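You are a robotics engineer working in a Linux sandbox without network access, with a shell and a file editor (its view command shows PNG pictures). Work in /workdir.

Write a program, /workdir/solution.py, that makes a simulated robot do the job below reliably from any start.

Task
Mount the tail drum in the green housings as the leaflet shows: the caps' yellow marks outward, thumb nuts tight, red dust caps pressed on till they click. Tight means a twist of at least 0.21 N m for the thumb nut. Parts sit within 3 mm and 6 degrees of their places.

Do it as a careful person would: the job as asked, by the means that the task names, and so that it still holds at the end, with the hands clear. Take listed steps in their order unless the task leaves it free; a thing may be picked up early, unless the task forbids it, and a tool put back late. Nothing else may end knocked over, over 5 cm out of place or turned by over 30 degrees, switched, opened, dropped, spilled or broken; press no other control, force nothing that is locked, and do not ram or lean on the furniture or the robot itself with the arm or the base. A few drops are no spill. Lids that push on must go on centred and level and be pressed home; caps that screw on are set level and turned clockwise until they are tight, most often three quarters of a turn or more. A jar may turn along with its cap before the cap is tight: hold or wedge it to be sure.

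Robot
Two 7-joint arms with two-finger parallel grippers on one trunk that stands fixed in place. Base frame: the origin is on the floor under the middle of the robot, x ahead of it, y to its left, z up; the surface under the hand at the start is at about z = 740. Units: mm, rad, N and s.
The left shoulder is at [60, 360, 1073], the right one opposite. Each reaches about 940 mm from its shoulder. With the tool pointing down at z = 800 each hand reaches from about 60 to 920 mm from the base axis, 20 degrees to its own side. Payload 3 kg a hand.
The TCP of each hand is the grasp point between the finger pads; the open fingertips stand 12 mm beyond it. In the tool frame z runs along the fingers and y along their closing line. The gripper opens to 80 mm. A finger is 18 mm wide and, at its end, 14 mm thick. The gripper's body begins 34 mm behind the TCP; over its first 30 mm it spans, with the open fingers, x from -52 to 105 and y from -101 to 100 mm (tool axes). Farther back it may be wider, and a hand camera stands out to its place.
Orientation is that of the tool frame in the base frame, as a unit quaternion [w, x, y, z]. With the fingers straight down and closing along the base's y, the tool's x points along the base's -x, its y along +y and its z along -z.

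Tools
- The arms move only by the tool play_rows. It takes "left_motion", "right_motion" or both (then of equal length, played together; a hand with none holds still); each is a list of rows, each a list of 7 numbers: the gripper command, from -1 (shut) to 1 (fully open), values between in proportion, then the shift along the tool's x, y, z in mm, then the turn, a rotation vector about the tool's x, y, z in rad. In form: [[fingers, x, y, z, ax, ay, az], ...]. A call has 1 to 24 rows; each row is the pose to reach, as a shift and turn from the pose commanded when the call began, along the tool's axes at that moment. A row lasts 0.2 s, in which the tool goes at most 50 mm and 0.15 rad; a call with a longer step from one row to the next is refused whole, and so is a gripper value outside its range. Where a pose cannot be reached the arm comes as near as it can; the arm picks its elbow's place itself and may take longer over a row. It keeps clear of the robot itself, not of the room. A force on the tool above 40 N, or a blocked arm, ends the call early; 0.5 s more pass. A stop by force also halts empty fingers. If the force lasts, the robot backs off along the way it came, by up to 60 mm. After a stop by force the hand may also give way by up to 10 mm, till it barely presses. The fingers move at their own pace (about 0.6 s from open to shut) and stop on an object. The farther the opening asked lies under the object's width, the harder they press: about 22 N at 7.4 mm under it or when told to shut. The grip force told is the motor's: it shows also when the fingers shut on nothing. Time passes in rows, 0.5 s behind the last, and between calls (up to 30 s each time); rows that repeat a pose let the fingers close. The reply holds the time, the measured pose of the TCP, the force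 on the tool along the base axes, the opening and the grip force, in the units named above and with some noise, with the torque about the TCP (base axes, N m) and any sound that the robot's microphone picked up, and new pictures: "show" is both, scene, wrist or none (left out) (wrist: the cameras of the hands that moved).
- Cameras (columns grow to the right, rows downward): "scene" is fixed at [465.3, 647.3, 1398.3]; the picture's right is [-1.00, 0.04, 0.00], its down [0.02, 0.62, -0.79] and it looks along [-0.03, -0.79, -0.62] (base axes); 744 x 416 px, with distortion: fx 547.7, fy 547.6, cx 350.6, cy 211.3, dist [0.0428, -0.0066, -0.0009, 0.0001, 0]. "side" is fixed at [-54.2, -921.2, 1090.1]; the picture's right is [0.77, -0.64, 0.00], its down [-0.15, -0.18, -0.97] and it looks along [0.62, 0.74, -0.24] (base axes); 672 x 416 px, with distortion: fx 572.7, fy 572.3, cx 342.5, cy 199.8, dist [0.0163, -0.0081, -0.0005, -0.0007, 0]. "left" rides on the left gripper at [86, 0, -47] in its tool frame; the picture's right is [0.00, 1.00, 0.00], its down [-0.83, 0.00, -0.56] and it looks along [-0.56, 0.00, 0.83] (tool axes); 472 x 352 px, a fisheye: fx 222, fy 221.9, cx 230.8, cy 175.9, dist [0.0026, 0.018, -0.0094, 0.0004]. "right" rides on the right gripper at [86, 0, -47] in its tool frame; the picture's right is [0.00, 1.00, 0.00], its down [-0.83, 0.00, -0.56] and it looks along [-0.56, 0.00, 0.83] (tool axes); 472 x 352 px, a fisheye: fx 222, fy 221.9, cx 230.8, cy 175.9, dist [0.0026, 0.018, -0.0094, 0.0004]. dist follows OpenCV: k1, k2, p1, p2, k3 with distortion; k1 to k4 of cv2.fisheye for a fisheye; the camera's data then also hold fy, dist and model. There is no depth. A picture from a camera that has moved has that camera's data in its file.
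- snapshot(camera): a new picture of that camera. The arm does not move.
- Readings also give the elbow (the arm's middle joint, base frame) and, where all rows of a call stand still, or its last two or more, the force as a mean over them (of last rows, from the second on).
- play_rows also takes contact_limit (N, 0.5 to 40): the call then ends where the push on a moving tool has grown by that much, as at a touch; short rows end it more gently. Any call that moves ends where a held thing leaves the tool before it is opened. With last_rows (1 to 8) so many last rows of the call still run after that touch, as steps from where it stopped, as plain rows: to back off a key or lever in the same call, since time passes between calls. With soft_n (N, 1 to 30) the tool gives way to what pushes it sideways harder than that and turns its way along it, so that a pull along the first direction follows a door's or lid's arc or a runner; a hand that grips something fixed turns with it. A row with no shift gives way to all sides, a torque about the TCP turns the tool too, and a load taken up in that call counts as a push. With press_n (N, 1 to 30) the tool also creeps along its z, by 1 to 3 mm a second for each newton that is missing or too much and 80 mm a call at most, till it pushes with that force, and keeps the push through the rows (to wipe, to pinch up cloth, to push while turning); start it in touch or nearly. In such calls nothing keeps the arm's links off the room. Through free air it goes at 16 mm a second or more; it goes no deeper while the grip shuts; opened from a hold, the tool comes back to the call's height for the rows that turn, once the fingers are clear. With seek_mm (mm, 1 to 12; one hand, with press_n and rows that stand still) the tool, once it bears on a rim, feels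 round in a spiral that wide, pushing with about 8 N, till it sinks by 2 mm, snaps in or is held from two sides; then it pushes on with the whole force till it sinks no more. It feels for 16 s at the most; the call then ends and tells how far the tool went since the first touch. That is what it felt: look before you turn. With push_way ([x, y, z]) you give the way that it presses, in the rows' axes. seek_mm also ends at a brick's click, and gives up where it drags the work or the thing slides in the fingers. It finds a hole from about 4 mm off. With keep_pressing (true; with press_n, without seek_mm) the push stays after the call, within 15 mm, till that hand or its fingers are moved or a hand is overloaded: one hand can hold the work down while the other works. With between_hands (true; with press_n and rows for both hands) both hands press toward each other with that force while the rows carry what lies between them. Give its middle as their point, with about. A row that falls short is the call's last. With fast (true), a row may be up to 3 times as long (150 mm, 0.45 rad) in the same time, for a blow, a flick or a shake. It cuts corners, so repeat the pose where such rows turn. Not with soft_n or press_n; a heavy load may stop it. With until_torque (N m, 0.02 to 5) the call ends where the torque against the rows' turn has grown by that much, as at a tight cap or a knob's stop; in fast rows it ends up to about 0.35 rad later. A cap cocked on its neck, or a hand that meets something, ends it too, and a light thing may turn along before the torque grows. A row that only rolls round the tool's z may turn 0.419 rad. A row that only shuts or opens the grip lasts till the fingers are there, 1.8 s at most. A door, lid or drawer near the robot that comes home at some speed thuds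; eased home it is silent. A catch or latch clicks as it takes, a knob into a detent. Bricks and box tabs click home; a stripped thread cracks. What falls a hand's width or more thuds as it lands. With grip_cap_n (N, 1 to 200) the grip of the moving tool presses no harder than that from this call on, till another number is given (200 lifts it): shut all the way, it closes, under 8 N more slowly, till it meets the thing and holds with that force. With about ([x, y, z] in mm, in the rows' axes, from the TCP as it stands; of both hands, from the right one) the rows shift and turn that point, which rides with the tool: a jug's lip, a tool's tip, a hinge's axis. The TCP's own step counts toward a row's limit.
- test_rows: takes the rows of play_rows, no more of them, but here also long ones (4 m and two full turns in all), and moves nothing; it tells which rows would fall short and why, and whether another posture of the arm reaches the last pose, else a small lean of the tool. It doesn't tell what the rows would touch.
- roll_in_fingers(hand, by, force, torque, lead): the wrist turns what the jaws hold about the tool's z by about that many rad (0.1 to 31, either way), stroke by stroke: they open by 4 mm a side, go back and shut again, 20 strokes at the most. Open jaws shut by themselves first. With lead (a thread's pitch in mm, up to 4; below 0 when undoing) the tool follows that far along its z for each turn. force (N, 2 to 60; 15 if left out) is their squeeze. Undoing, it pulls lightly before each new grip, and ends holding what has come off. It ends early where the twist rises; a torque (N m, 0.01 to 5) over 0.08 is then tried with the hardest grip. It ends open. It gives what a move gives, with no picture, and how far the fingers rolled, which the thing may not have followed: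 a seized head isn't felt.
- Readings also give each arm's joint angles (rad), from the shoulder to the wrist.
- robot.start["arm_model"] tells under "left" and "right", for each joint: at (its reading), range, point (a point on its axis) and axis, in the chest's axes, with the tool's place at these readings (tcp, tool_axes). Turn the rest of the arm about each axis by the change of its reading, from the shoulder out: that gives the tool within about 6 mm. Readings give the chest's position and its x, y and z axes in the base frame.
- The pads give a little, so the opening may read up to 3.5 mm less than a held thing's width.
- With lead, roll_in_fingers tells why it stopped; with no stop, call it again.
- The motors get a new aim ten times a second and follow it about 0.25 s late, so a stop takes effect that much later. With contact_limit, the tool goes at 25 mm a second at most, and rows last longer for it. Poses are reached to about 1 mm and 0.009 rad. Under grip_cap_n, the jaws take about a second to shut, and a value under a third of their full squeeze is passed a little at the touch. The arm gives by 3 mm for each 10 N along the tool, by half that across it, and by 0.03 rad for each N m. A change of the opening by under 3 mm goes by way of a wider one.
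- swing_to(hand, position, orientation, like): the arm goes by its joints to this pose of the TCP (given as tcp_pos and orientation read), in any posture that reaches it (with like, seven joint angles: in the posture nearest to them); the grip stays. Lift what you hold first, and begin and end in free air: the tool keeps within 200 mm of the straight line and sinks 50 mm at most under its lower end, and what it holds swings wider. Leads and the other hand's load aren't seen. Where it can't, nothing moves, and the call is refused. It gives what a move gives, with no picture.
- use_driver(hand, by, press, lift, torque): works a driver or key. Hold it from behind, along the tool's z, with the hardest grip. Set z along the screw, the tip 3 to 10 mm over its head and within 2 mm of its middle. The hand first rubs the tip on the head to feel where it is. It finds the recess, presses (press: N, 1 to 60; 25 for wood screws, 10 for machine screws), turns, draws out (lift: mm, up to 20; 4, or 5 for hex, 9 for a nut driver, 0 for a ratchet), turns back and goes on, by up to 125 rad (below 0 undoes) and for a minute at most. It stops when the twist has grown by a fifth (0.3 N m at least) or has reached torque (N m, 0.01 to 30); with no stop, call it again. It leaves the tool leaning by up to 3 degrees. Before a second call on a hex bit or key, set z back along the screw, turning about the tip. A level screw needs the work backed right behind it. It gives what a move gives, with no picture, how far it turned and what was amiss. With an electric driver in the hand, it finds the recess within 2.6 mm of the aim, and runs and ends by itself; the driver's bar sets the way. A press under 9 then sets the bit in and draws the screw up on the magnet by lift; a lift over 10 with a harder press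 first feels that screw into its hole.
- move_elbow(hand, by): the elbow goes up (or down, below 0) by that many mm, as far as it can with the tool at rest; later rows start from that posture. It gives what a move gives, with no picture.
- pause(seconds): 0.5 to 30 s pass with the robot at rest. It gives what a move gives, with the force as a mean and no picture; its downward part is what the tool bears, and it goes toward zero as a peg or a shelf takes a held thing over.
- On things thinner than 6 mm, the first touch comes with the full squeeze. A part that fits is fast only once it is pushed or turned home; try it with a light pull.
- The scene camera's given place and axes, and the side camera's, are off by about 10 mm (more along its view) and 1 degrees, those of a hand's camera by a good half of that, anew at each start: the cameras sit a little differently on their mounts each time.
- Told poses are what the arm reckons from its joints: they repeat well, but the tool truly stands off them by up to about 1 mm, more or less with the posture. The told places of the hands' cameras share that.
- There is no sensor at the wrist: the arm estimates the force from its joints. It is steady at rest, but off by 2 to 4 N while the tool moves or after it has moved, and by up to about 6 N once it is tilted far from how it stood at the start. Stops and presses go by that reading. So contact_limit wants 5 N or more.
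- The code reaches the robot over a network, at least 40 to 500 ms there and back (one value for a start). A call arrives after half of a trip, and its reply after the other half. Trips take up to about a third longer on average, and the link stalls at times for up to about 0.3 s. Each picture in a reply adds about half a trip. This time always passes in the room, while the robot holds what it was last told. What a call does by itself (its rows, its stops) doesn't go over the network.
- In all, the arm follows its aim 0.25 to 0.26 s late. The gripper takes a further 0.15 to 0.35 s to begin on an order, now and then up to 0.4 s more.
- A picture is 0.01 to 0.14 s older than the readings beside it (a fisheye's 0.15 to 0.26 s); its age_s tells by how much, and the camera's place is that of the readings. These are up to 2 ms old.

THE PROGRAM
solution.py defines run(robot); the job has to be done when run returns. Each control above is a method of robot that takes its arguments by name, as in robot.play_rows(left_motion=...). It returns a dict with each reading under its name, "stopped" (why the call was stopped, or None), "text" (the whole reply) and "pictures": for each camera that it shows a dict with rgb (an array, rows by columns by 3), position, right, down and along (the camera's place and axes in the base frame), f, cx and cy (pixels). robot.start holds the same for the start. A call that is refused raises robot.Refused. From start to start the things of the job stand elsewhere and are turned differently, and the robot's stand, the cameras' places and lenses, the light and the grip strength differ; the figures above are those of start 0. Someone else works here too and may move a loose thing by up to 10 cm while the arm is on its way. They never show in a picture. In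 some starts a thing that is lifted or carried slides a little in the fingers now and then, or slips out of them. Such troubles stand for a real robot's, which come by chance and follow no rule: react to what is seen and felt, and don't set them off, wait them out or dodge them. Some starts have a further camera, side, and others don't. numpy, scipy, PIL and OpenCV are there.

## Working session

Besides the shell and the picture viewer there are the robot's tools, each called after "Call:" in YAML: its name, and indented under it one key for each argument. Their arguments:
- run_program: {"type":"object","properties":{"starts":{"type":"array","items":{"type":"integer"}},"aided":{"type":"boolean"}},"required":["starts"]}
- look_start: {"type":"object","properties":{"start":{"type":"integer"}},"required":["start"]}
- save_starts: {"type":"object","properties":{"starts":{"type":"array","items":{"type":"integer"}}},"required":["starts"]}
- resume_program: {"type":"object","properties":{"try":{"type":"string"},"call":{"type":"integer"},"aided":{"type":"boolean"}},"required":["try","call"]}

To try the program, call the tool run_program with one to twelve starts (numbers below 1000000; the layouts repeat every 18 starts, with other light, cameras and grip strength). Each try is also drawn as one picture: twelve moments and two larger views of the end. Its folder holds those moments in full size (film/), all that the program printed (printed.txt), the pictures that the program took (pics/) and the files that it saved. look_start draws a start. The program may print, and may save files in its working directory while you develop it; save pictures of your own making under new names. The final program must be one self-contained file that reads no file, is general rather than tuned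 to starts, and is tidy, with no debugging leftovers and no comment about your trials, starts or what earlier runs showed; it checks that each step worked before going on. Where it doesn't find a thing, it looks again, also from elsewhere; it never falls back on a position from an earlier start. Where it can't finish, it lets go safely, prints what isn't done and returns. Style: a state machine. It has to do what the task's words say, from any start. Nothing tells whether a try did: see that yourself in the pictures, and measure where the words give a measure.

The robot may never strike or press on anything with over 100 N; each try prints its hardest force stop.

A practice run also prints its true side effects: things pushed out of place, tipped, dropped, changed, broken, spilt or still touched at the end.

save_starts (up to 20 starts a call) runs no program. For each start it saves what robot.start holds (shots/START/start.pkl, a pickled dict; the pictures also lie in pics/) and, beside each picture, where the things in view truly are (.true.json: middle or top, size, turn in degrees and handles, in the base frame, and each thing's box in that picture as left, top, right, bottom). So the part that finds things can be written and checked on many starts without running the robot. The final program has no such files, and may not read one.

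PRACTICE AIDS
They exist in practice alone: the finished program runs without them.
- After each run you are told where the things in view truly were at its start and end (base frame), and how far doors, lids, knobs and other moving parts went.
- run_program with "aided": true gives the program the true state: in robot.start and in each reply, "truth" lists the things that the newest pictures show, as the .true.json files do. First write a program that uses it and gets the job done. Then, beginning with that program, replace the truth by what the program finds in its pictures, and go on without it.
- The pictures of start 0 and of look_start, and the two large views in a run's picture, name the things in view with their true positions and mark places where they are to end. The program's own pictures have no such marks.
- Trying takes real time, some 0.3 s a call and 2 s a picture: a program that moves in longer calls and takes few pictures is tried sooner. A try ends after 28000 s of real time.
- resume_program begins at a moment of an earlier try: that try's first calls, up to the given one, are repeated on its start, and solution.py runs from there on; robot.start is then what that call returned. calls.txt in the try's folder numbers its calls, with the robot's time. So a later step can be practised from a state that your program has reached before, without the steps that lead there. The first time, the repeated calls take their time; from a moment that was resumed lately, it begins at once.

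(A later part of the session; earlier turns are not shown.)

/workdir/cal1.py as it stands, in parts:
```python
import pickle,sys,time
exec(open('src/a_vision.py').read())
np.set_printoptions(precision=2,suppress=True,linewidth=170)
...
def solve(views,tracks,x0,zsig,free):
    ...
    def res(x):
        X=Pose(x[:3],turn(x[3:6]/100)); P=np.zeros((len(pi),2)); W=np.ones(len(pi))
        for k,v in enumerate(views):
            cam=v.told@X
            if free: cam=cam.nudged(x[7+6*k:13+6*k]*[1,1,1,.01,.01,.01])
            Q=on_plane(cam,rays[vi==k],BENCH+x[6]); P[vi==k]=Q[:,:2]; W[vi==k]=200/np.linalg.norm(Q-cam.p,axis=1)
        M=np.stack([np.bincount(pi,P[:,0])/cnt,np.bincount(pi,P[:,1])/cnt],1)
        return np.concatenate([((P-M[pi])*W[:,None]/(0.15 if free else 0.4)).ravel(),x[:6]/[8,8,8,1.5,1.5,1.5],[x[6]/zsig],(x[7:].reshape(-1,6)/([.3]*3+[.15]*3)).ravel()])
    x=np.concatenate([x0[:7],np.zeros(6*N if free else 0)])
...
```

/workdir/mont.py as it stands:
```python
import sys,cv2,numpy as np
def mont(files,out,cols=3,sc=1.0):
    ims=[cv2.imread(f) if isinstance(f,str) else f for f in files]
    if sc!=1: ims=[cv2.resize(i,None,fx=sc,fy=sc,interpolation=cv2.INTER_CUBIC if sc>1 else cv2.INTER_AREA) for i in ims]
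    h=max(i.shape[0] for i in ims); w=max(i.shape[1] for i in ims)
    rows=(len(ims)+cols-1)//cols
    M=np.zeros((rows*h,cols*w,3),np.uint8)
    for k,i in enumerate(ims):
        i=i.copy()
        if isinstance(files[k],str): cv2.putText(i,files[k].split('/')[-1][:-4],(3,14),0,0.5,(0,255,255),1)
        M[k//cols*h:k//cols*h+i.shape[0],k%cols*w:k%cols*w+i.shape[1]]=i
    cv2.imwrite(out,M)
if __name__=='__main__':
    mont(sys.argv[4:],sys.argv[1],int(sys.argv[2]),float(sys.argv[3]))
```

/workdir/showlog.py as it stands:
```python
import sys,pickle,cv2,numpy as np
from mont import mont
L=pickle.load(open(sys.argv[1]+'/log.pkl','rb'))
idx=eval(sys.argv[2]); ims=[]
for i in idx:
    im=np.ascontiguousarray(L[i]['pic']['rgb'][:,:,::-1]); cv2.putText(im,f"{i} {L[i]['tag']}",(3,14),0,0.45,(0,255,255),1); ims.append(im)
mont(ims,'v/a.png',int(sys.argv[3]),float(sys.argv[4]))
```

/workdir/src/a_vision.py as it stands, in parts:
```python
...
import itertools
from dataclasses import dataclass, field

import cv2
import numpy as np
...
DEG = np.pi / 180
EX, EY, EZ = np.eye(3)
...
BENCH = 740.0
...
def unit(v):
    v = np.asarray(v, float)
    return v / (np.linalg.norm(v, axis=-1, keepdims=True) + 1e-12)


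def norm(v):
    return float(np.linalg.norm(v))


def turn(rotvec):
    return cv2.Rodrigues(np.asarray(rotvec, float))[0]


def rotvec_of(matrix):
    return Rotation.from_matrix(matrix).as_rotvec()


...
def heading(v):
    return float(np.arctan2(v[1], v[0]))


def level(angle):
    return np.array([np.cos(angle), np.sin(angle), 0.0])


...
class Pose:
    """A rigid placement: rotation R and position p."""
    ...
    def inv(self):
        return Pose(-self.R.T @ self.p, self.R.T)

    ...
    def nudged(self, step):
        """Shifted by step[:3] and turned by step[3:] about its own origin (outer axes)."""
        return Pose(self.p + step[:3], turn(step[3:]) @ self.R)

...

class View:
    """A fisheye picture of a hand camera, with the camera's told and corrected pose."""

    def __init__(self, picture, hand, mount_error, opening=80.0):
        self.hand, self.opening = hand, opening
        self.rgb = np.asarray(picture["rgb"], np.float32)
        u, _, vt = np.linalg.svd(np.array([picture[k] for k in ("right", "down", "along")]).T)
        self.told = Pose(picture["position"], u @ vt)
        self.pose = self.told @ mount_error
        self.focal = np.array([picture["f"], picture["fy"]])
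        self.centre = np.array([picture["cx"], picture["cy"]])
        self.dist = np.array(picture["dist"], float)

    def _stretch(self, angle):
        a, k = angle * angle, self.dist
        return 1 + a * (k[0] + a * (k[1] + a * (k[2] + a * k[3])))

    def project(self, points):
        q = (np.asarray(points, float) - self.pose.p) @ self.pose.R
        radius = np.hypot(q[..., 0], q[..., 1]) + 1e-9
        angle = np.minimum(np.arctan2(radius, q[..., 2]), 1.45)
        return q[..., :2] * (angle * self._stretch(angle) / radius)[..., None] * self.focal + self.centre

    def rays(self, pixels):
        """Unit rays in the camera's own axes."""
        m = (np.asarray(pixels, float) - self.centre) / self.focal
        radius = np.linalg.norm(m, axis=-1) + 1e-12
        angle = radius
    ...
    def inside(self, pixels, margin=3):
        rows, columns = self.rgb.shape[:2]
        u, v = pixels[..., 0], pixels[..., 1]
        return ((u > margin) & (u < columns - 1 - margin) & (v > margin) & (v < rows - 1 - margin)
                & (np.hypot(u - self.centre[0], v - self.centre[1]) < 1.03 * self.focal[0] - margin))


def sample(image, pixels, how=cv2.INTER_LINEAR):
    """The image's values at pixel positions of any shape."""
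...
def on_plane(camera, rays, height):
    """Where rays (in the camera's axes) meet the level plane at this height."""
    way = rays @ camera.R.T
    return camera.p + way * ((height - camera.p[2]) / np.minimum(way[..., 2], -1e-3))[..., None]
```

```bash
cd /workdir && python - <<'EOF'
s=open('cal1.py').read()
s=s.replace("P=np.zeros((len(pi),2))","P=np.zeros((len(pi),2)); W=np.ones(len(pi))")
s=s.replace("P[vi==k]=on_plane(cam,rays[vi==k],BENCH+x[6])[:,:2]","Q=on_plane(cam,rays[vi==k],BENCH+x[6]); P[vi==k]=Q[:,:2]; W[vi==k]=200/np.linalg.norm(Q-cam.p,axis=1)")
s=s.replace("((P-M[pi])/(0.15","((P-M[pi])*W[:,None]/(0.15")
open('cal1.py','w').write(s)
EOF
time python cal1.py runs/005_start? runs/006_start* 2>&1 | cut -c6-170
```

```text
005_start0 left [ 2.96 -1.01  7.52 -0.05  0.34 -0.43] [74 41 53 53 61 80] 0.25 free z -0.23 [ 0.01 -0.08 -0.07] 1.0s
005_start0 right [ 0.2  -0.38  3.39 -0.26 -0.21 -0.59] [ 96 108 129  73  84 108] 0.23 free z 3.39 [-0.01  1.16  1.05] 1.2s
005_start1 left [  4.5    3.08 -18.96  -0.44   0.16   0.34] [25  9 31 26 41 62] 0.17 free z 0.98 [-0.04  0.3   0.45] 0.9s
005_start1 right [ 0.33 -2.59  0.23 -0.01  0.72 -0.02] [ 62  40  82  47  51 100] 0.24 free z 1.33 [0.02 0.5  0.37] 0.9s
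005_start2 left [ 2.34  4.4  -2.3  -1.09  0.72  0.34] [ 89  77 135  80 100 156] 0.32 free z 1.47 [-0.03  0.46  0.49] 1.2s
005_start2 right [ 3.62 -2.34  1.61 -0.79  0.28  0.  ] [ 89  65  84  65 100 128] 0.26 free z 0.58 [-0.01  0.19  0.25] 1.1s
005_start3 left [14.45  5.1   3.49  0.62  0.15  0.3 ] [ 89 113  88  75  90 103] 0.24 free z 1.36 [-0.11  0.4   0.46] 1.1s
005_start3 right [ 4.07 -0.74 -0.47 -1.35 -0.09 -0.87] [118 108 119  91 127 148] 0.27 free z 1.91 [-0.03  0.64  0.65] 1.2s
005_start4 left [-2.57  0.75  2.18 -0.71 -0.64 -0.86] [109 100  91  83 114 116] 0.29 free z 2.15 [0.03 0.72 0.65] 1.1s
005_start4 right [ 0.54  1.73  1.65 -0.3   0.01 -0.52] [108 102 143  95 138 167] 0.33 free z 2.66 [-0.01  0.87  0.99] 1.2s
005_start5 left [ 4.16 -5.72 -6.46  0.73  0.44  0.22] [ 84  74 112  79  91 104] 0.32 free z 0.62 [-0.01  0.23  0.22] 1.0s
005_start5 right [ 2.13 -0.88 -9.87 -0.48  0.53 -0.1 ] [ 96 105 147  99 116 143] 0.27 free z 0.85 [-0.01  0.26  0.46] 1.2s
005_start6 left [-0.53 -3.37  5.61 -0.67 -0.47  0.43] [109 103 160 101 121 162] 0.30 free z 1.78 [-0.    0.62  0.64] 1.2s
005_start6 right [ 0.87  4.73  2.85  1.16  0.19 -0.22] [143 132 145 121 153 167] 0.25 free z 4.52 [0.03 1.32 1.67] 1.4s
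005_start7 left [ 8.93  1.06 -4.47 -0.24 -0.52  0.34] [ 80  71  90  86 103 107] 0.20 free z 1.41 [-0.08  0.47  0.5 ] 1.2s
005_start7 right [ 1.61 -1.83  9.66  0.2  -0.02  0.25] [ 88  98 101  82  85 109] 0.34 free z 2.28 [-0.01  0.78  0.75] 1.3s
005_start8 left [-1.56 -4.33  2.95 -0.02 -0.51  0.27] [101  93  78  52  75  82] 0.38 free z -0.36 [-0.   -0.13 -0.11] 1.1s
005_start8 right [ 4.6  -0.35 -8.7   1.23 -1.26 -0.48] [ 87  69 119  96 104 126] 0.21 free z 1.88 [-0.03  0.64  0.75] 1.3s
006_start10 left [  7.5   -1.67 -11.11  -0.17  -1.01   0.32] [ 89  72 111  77 102 107] 0.20 free z 0.45 [-0.02  0.16  0.19] 1.2s
006_start10 right [ 8.9  -0.44  0.27 -0.34 -0.6   0.29] [123 105 134 114 136 156] 0.62 free z 0.60 [-0.02  0.21  0.17] 1.4s
006_start11 left [ 2.84  1.67 -1.33 -0.67 -0.6   1.41] [69 32 40 36 63 75] 0.33 free z -2.22 [ 0.06 -0.74 -0.7 ] 1.1s
006_start11 right [ 3.6   2.25 -8.45 -1.17  0.22  0.62] [80 80 93 81 81 99] 0.29 free z 2.67 [-0.04  0.88  0.9 ] 1.2s
006_start12 left [ 6.87 -4.61 -7.27  0.43  0.73  0.66] [55 50 74 79 78 93] 0.27 free z -0.17 [ 0.01 -0.06 -0.05] 1.1s
006_start12 right [-3.37  1.74  6.5   0.27  0.11  0.99] [113 124 138  94 129 157] 0.31 free z 2.26 [0.06 0.71 0.78] 1.3s
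006_start13 left [ 1.55 -1.01 -7.96 -0.69 -1.28  0.75] [ 85  62  98  85  98 129] 0.39 free z 1.66 [-0.02  0.52  0.84] 1.3s
006_start13 right [-0.92  5.65 -1.18  1.46  0.79  1.09] [106  81 111  75 113 131] 0.37 free z -0.14 [-0.   -0.04 -0.05] 1.3s
006_start14 left [-3.42  0.87 -0.55  0.44  0.   -0.33] [ 80  78  80  81  92 102] 0.24 free z 1.41 [0.01 0.45 0.53] 1.2s
006_start14 right [-3.69 -5.11  3.15 -0.73  1.61  0.12] [65 68 94 79 86 88] 0.65 free z -1.35 [-0.03 -0.5  -0.39] 1.2s
006_start15 left [-1.76 -4.15 -7.55 -0.13 -0.38  0.13] [61 68 84 31 53 54] 0.55 free z 0.99 [0.02 0.38 0.27] 1.1s
006_start15 right [ 1.43  0.49 -3.92 -0.87  0.01  0.18] [149 129 133 125 142 163] 0.49 free z 2.47 [0.01 0.87 0.47] 1.5s
006_start16 left [ 0.29  5.76 -2.56 -0.29  0.17  0.15] [120 108 122 112 119 144] 0.24 free z -0.75 [ 0.   -0.23 -0.28] 1.3s
006_start16 right [-2.69 -5.38 12.75  0.86  0.77 -0.42] [165 170 153 116 189 190] 0.24 free z 2.10 [0.04 0.76 0.65] 1.5s
006_start17 left [-4.05  0.03 10.97 -0.74 -0.65  0.63] [44 47 80 33 52 87] 0.22 free z 1.54 [0.03 0.51 0.5 ] 1.1s
006_start17 right [  3.29  -0.59 -15.82  -0.22  -0.16  -0.21] [ 66  32  74  51  76 112] 0.17 free z 1.12 [0.   0.38 0.47] 1.3s
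006_start9 left [ 5.57  3.14 -6.42 -0.86 -0.57  0.72] [78 89 80 60 71 76] 0.31 free z 2.18 [-0.07  0.73  0.69] 1.2s
006_start9 right [ 0.91 -0.02  9.92  0.69 -0.73  0.83] [134 113 174 120 137 182] 0.22 free z 1.31 [-0.01  0.44  0.41] 1.5s
real	0m44.342s
user	0m57.512s
sys	0m2.218s
```

```bash
cd /workdir && python - <<'EOF'
import pickle
for r in ('003','004'):
    L=pickle.load(open(f'runs/{r}_start0/log.pkl','rb'))
    print(r,[(i,l['tag']) for i,l in enumerate(L)])
EOF
python showlog.py runs/004_start0 "range(0,12,2)" 3 1.3
```

```text
003 [(0, 'housing'), (1, 'housing'), (2, 'housing'), (3, 'housing'), (4, 'housing'), (5, 'housing'), (6, 'housing'), (7, 'housing'), (8, 'housing'), (9, 'housing2'), (10, 'housing2'), (11, 'housing2'), (12, 'housing2'), (13, 'housing2'), (14, 'cap'), (15, 'cap'), (16, 'cap'), (17, 'cap'), (18, 'spacer'), (19, 'spacer'), (20, 'spacer'), (21, 'dust'), (22, 'nut'), (23, 'bearing'), (24, 'bearing'), (25, 'bearing'), (26, 'bearing'), (27, 'drum'), (28, 'shaft'), (29, 'fingers'), (30, 'fingers'), (31, 'fingers'), (32, 'fingers'), (33, 'fingers'), (34, 'lf'), (35, ''), (36, '')]
004 [(0, 'shaft0'), (1, 'shaftup0'), (2, 'shaft6'), (3, 'shaftup6'), (4, 'shaft-4'), (5, 'shaftup-4'), (6, 'nut0'), (7, 'nut4'), (8, 'lf')]Traceback (most recent call last):
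  File "/workdir/showlog.py", line 6, in <module>
    im=np.ascontiguousarray(L[i]['pic']['rgb'][:,:,::-1]); cv2.putText(im,f"{i} {L[i]['tag']}",(3,14),0,0.45,(0,255,255),1); ims.append(im)
                            ~^^^
IndexError: list index out of range
```

View /workdir/v/a.png

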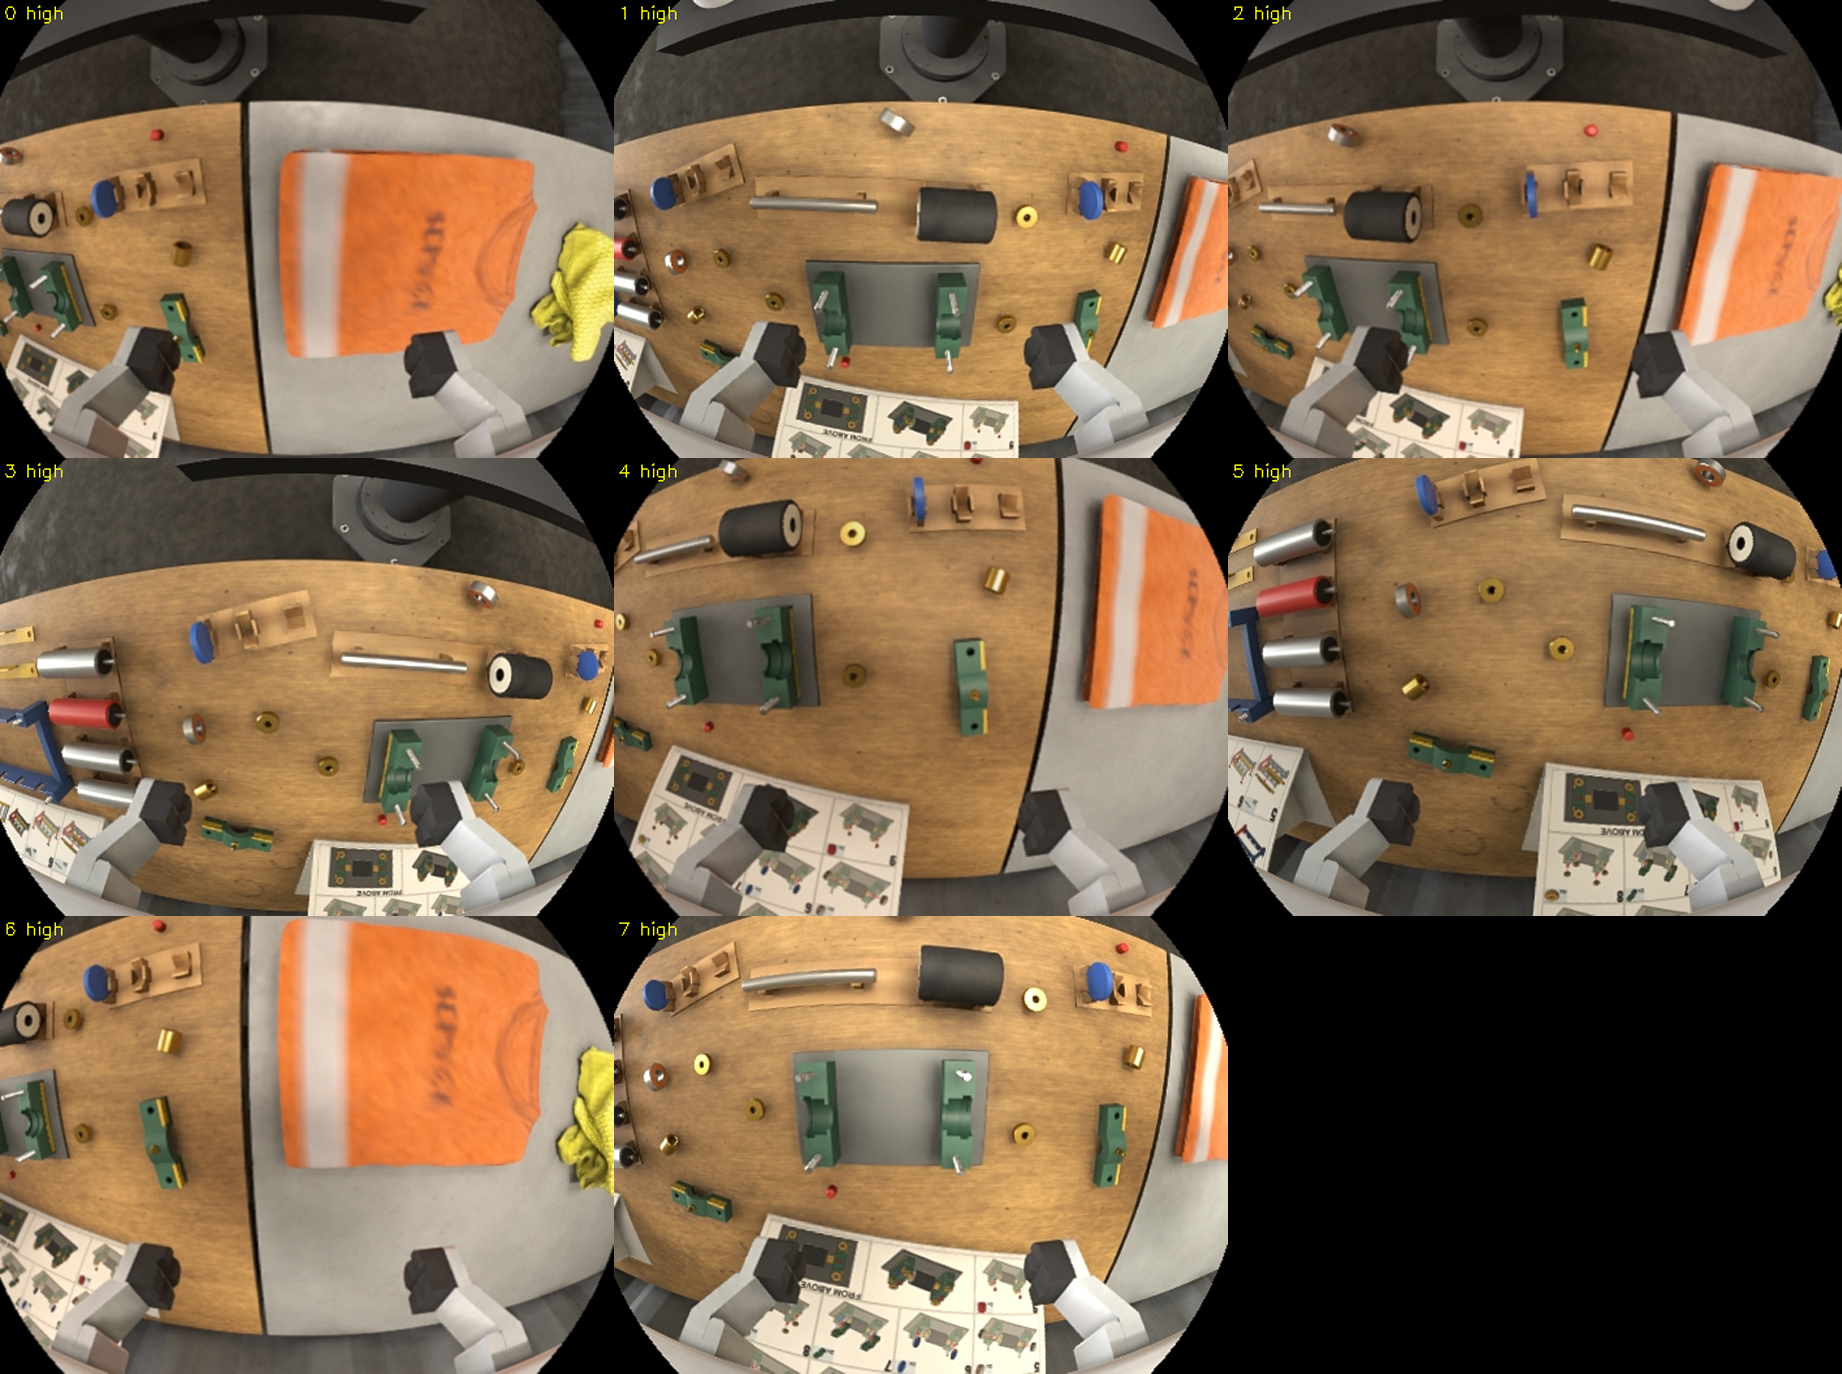

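```bash
cd /workdir && python showlog.py runs/003_start0 "[2,14,15,16,19,23,28,31,33]" 3 1.3
```

```text
(no output)
```

View /workdir/v/a.png

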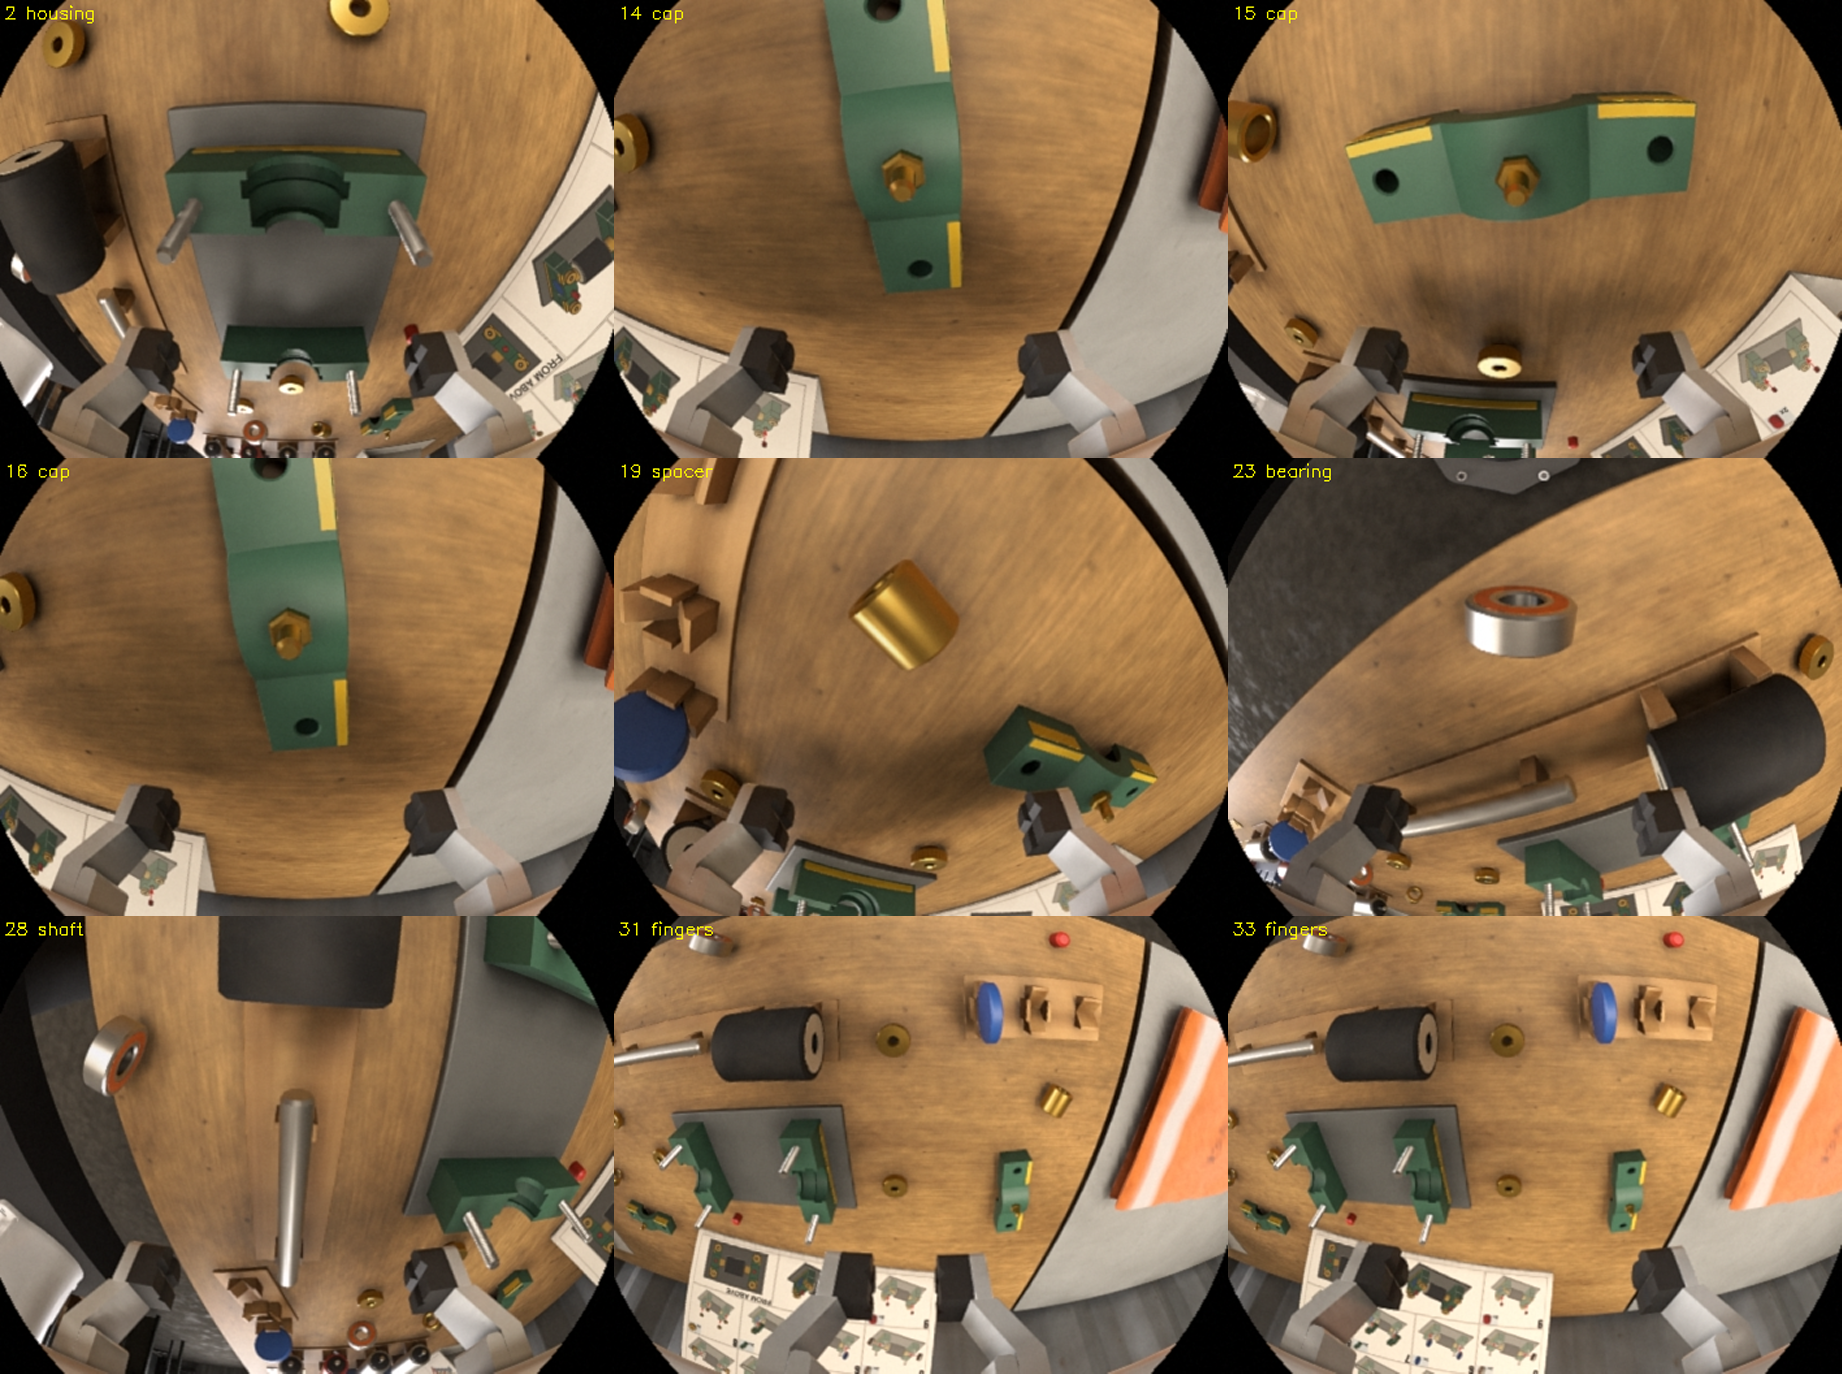

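```bash
cd /workdir && python - <<'EOF'
s=open('src/a_vision.py').read()
old=s[s.index("class View:"):s.index("    def _stretch")]
new='''class View:
    """A fisheye picture of a hand camera, with the poses of the camera and of its tool."""

    def __init__(self, picture):
        self.rgb = np.asarray(picture["rgb"], np.float32)
        u, _, vt = np.linalg.svd(np.array([picture[k] for k in ("right", "down", "along")]).T)
        self.told = self.pose = Pose(picture["position"], u @ vt)
        self.focal = np.array([picture["f"], picture["fy"]])
        self.centre = np.array([picture["cx"], picture["cy"]])
        self.dist = np.array(picture["dist"], float)
        self.tool = None
        self.screens = []

    @cached_property
    def opponent(self):
        """Brightness and two colour differences, in which edges are sought."""
        mix = np.array([[0.3, 0.5, 0.2], [1.5, -1.5, 0], [0.6, 0.6, -1.2]], np.float32)
        return cv2.GaussianBlur(self.rgb, (0, 0), 0.6) @ mix.T

'''
s=s.replace(old,new).replace("from dataclasses import dataclass, field\n","from dataclasses import dataclass, field\nfrom functools import cached_property\n")
open('src/a_vision.py','w').write(s)
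EOF
cat > src/b_shapes.py <<'EOF'


# ---------------------------------------------------------------- shapes

class Shape:
    """A thing's sharp edges and the boxes and upright cylinders that fill it, in its own axes."""

    def __init__(self):
        self.points, self.tangents = np.zeros((0, 3)), np.zeros((0, 3))
        self.barrels, self.solids = [], []

    def _add(self, points, tangents):
        self.points = np.vstack([self.points, points])
        self.tangents = np.vstack([self.tangents, np.broadcast_to(tangents, points.shape)])
        return self

    def line(self, *corners):
        for a, b in zip(np.array(corners[:-1], float), np.array(corners[1:], float)):
            count = max(1, round(norm(b - a) / 2))
            self._add(a + np.outer((np.arange(count) + 0.5) / count, b - a), unit(b - a))
        return self

    def arc(self, centre, radius, u=EX, v=EY, start=0.0, end=2 * np.pi):
        count = max(6, round((end - start) * np.sqrt(radius) * 2.2))
        angle = start + (end - start) * (np.arange(count)[:, None] + 0.5) / count
        return self._add(np.array(centre) + radius * (np.cos(angle) * u + np.sin(angle) * v),
                         np.cos(angle) * v - np.sin(angle) * u)

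    def box(self, low, high):
        low, high = np.array(low, float), np.array(high, float)
        self.solids.append((False, (low + high) / 2, np.abs(high - low) / 2))
        return self

    def cylinder(self, radius, low, high, chamfer=0.0, at=(0, 0), rims=(0, 1)):
        self.barrels.append((np.array([*at, 0.0]), radius, low + chamfer + 0.5, high - chamfer - 0.5))
        self.solids.append((True, np.array([*at, (low + high) / 2]),
                            np.array([radius - chamfer / 2] * 2 + [(high - low - chamfer) / 2])))
        for rim in rims:
            self.arc([*at, (low + chamfer / 2, high - chamfer / 2)[rim]], radius - chamfer / 2)
        return self

    def ring(self, radius, *heights):
        for height in heights:
            self.arc([0, 0, height], radius)
        return self

    def blocks(self, eye, points, shrink=0.35):
        """Which points are hidden from the eye by this shape."""
        hidden = np.zeros(len(points), bool)
        way = points - eye
        way = np.where(np.abs(way) < 1e-9, 1e-9, way)
        for is_round, centre, half in self.solids:
            origin, half = eye - centre, half - shrink
            near, far = (-half * np.sign(way) - origin) / way, (half * np.sign(way) - origin) / way
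            if is_round:
                a, b = (way[:, :2] ** 2).sum(1), way[:, :2] @ origin[:2]
                square = b * b - a * (origin[:2] @ origin[:2] - half[0] ** 2)
                root = np.sqrt(np.maximum(square, 0))
                near[:, 0], far[:, 0] = (-b - root) / a, (-b + root) / a
            hidden |= np.maximum(near.max(1), 0) < np.minimum(far.min(1), 1)
        return hidden

    def edges(self, eye):
        """Points and tangents of the edges and outlines that the shape shows to the eye."""
        points, tangents = [self.points], [self.tangents]
        for at, radius, low, high in self.barrels:
            distance = norm((eye - at)[:2])
            if distance > radius * 1.05:
                heights = np.linspace(low, high, max(3, round((high - low) / 1.5)))
                for side in (-1, 1):
                    foot = at + radius * level(heading(eye - at) + side * np.arccos(radius / distance))
                    points.append(foot + np.outer(heights, EZ))
                    tangents.append(np.tile(EZ, (len(heights), 1)))
        points, tangents = np.vstack(points), np.vstack(tangents)
        shown = ~self.blocks(eye, points)
        return points[shown], tangents[shown]

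    @cached_property
    def cloud(self):
        """Points that fill the shape, about 4 mm apart."""
        clouds = []
        for is_round, centre, half in self.solids:
            steps = [np.linspace(-h, h, int(h / 2) + 2) for h in half]
            grid = np.stack(np.meshgrid(*steps), -1).reshape(-1, 3)
            if is_round:
                grid[:, :2] *= (half[0] / np.maximum(np.hypot(grid[:, 0], grid[:, 1]), half[0]))[:, None]
            clouds.append(grid + centre)
        return np.vstack(clouds)

    def gap(self, points):
        """Each point's distance from the shape, below zero inside it."""
        gaps = []
        for is_round, centre, half in self.solids:
            over = np.abs(points - centre) - half
            if is_round:
                over = np.stack([np.linalg.norm((points - centre)[..., :2], axis=-1) - half[0], over[..., 2]], -1)
            gaps.append(np.linalg.norm(np.maximum(over, 0), axis=-1) + np.minimum(over.max(-1), 0))
        return np.min(gaps, 0)


def shown_edges(shape, pose, view, screens=()):
    """The shape's edges in the base frame that are in the picture and behind no screen."""
    points, tangents = shape.edges(pose.inv(view.pose.p))
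    points, tangents = pose(points), tangents @ pose.R.T
    shown = view.inside(view.project(points))
    for other, place in (*view.screens, *screens):
        shown &= ~other.blocks(place.inv(view.pose.p), place.inv(points), shrink=-0.8)
    return points[shown], tangents[shown]


def seek_edges(view, points, tangents, reach):
    """For each point: the image normal, the offset along it of the best edge nearby, its strength."""
    pixels = view.project(points)
    along = unit(view.project(points + 0.2 * tangents) - pixels)
    normal = along[:, ::-1] * [-1, 1]
    offsets = np.arange(-reach - 1, reach + 1.01, 0.5)
    spots = pixels[:, None] + offsets[:, None] * normal[:, None]
    profile = sum(sample(view.opponent, spots + k * along[:, None]) for k in (-1, 0, 1)) / 3
    slope = np.linalg.norm(profile[:, 2:] - profile[:, :-2], axis=-1)
    inner = slope[:, 1:-1]
    strength = inner / (profile[:, 2:-2, 0] + 60)
    peak = (inner >= slope[:, :-2]) & (inner > slope[:, 2:])
    merit = peak * np.tanh(strength / 0.12) * np.exp(-0.5 * (offsets[2:-2] / (0.6 * reach)) ** 2)
    rows, best = np.arange(len(points)), merit.argmax(1)
    before, top, after = (slope[rows, best + k] for k in range(3))
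    fine = 0.25 * (after - before) / np.maximum(2 * top - before - after, 1e-3)
    return normal, offsets[2:-2][best] + np.clip(fine, -0.3, 0.3), strength[rows, best] * peak[rows, best]


@dataclass
class Fit:
    """A fitted pose; support is the share of the expected edges that lie where they should."""
    pose: Pose
    support: float
    count: int


def fit(shape, guess, views, spread, axes=np.eye(3), screens=(), reaches=(5, 4, 3, 2, 1.5, 1.5)):
    """Moves the shape onto the edges in the pictures.

    spread holds how far the guess may be off along (mm) and about (degrees) the given axes.
    """
    frame = np.kron(np.eye(2), axes)
    prior = frame @ np.diag(1 / (np.array(spread, float) * np.repeat([1, DEG], 3)) ** 2) @ frame.T
    pose, support, count = guess, 0.0, 0
    for reach in reaches:
        slopes, offsets, trusts = [], [], []
        for view in views:
            points, tangents = shown_edges(shape, pose, view, screens)
            if len(points) < 8:
                continue
            normal, offset, strength = seek_edges(view, points, tangents, reach)
            pixels = view.project(points)
            pull = np.stack([((view.project(points + 0.1 * e) - pixels) * normal).sum(1) for e in np.eye(3)], 1) * 10
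            slopes.append(np.hstack([pull, np.cross(points - pose.p, pull)]))
            offsets.append(offset)
            trusts.append(np.tanh(strength / 0.06) ** 2)
        if not slopes:
            return Fit(guess, 0.0, 0)
        slope, offset, trust = np.vstack(slopes), np.concatenate(offsets), np.concatenate(trusts)
        count = len(offset)
        moved = np.concatenate([pose.p - guess.p, rotvec_of(pose.R @ guess.R.T)])
        step = np.zeros(6)
        for _ in range(4):
            weight = trust / (1 + ((offset - slope @ step) / (0.35 * reach)) ** 2) ** 2 * 4 / max(1, count / 60)
            step = np.linalg.solve(slope.T * weight @ slope + prior, slope.T * weight @ offset - prior @ moved)
        support = float(np.mean(trust * np.exp(-0.5 * ((offset - slope @ step) / 0.8) ** 2)))
        pose = pose.nudged(step)
    return Fit(pose, support, count)
EOF
cat > dv.py <<'EOF'
# dev helpers
import pickle,sys,time,glob
def load(g,upto='z'):
    for f in sorted(glob.glob('/workdir/src/*.py')):
        if f.split('/')[-1][0]<=upto: exec(compile(open(f).read(),f,'exec'),g)
    g['np'].set_printoptions(precision=2,suppress=True,linewidth=170)
EOF
cat > dv2.py <<'EOF'
from mont import mont
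def R_of(q): return Rotation.from_quat([q[1],q[2],q[3],q[0]]).as_matrix()
def overlay(view,items,zoom=None,size=420,gam=0.8):
    """items: (shape,pose); zoom: (centre3d, half mm)"""
    im=(255*(view.rgb/255)**gam).astype(np.uint8)[:,:,::-1]
    if zoom is not None:
        c=view.project(zoom[0]); h=zoom[1]*222/norm(np.array(zoom[0])-view.pose.p); s=size/(2*h); o=c-h; W=H=size
    else: s=size/352; o=np.zeros(2); W,H=int(472*s),size
    im=cv2.warpAffine(im,np.array([[s,0,-o[0]*s],[0,s,-o[1]*s]]),(W,H),flags=cv2.INTER_CUBIC)
    for k,(sh,po) in enumerate(items):
        P,_=shown_edges(sh,po,view)
        for q in (view.project(P)-o)*s: cv2.circle(im,(int(q[0]*8),int(q[1]*8)),7,[(255,255,0),(255,0,255),(0,255,0),(0,0,255)][k%4],-1,cv2.LINE_AA,3)
    return im
def views0():
    sys.path.insert(0,'/workdir')
    V,_=pickle.load(open('/workdir/v/views0.pkl','rb')); out=[]
    for v in V:
        w=View(v.pic); w.pose=Pose(v.p,v.R); out.append(w)
    return out
def shapefit(make,p0,guess,views,spread,axes=np.eye(3),step=0.2,rounds=4):
    """fit shape parameters together with the pose (dev)"""
    p=np.array(p0,float); pose=guess
    for r in range(rounds):
        pose=fit(make(*p),pose if r else guess,views,spread,axes).pose
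        sh=make(*p); J=[];O=[];T=[]
        from scipy.spatial import cKDTree
        for v in views:
            P,Tn=shown_edges(sh,pose,v)
            if len(P)<8: continue
            n,o,s=seek_edges(v,P,Tn,2.5); px=v.project(P); cols=[]
            for k in range(len(p)):
                q=p.copy(); q[k]+=0.02; P2,_=shown_edges(make(*q),pose,v)
                d,i=cKDTree(P2).query(P); cols.append(np.where(d<0.1,((v.project(P2[i])-px)*n).sum(1)/0.02,0))
            pull=np.stack([((v.project(P+0.1*e)-px)*n).sum(1) for e in np.eye(3)],1)*10
            J.append(np.hstack([np.array(cols).T,pull@axes,np.cross(P-pose.p,pull)@axes*DEG])); O.append(o); T.append(np.tanh(s/.06)**2)
        J=np.vstack(J);O=np.concatenate(O);T=np.concatenate(T); x=np.zeros(J.shape[1])
        pr=np.diag(np.concatenate([np.full(len(p),.3),10/np.array(spread,float)**2]))
        for _ in range(5):
            w=T/(1+((O-J@x)/.8)**2)**2; x=np.linalg.solve(J.T*w@J+pr,J.T*w@O)
        p+=x[:len(p)]
    f=fit(make(*p),pose,views,spread,axes)
    return p,f
EOF
cat > m3.py <<'EOF'
from dv import *; load(globals(),'b'); exec(open('dv2.py').read())
V=views0()
def cap(L,W,H,hx,hr,Ro,mx,mw,ny,nh,nr,hexh):
    s=Shape()
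    hy=np.sqrt(Ro**2-H**2)
    for a in (-1,1):
        s.box([a*21,-W,0],[a*L,W,H]).line([a*hy,-W,H],[a*L,-W,H],[a*L,W,H],[a*hy,W,H],[a*hy,-W,H]).line([a*24,-W,0],[a*L,-W,0],[a*L,W,0],[a*24,W,0])
        s.line([a*L,W,0],[a*L,W,H]).line([a*L,-W,0],[a*L,-W,H]).arc([a*hx,0,H],hr)
        s.arc([0,a*W,0],Ro,EX,EZ,np.arcsin(H/Ro),np.pi-np.arcsin(H/Ro))
        s.line([a*L,W-mw,H],[a*mx,W-mw,H],[a*mx,W,H])
    s.box([-21,-W,14],[21,W,21]).box([-13,-W,20],[13,W,27])
    s.cylinder(nr,hexh,nh,0.5,(0,ny),(1,))
    return s
g=Pose([602,172,740],turn([0,0,7*DEG]))
p,f=shapefit(cap,[58,16,18,46,4.7,31,30,5,0,46,4,36],g,[V[i] for i in (14,15,16,17,18,19,20,21)],[3,3,.05,.1,.1,3],rounds=6)
print(p,f.pose.p,rotvec_of(f.pose.R)/DEG,f.support)
mont([overlay(V[i],[(cap(*p),f.pose)],(f.pose([0,0,20]),65),600) for i in (14,15,17,18,19,21)],'v/a.png',3)
EOF
python m3.py
```

```text
[57.89  15.833 21.76  45.697  4.53  30.822 30.596  4.489  0.079 44.678  3.183 36.   ] [601.675 171.998 740.018] [-0.011 -0.003  7.418] 0.7670342261841283
```

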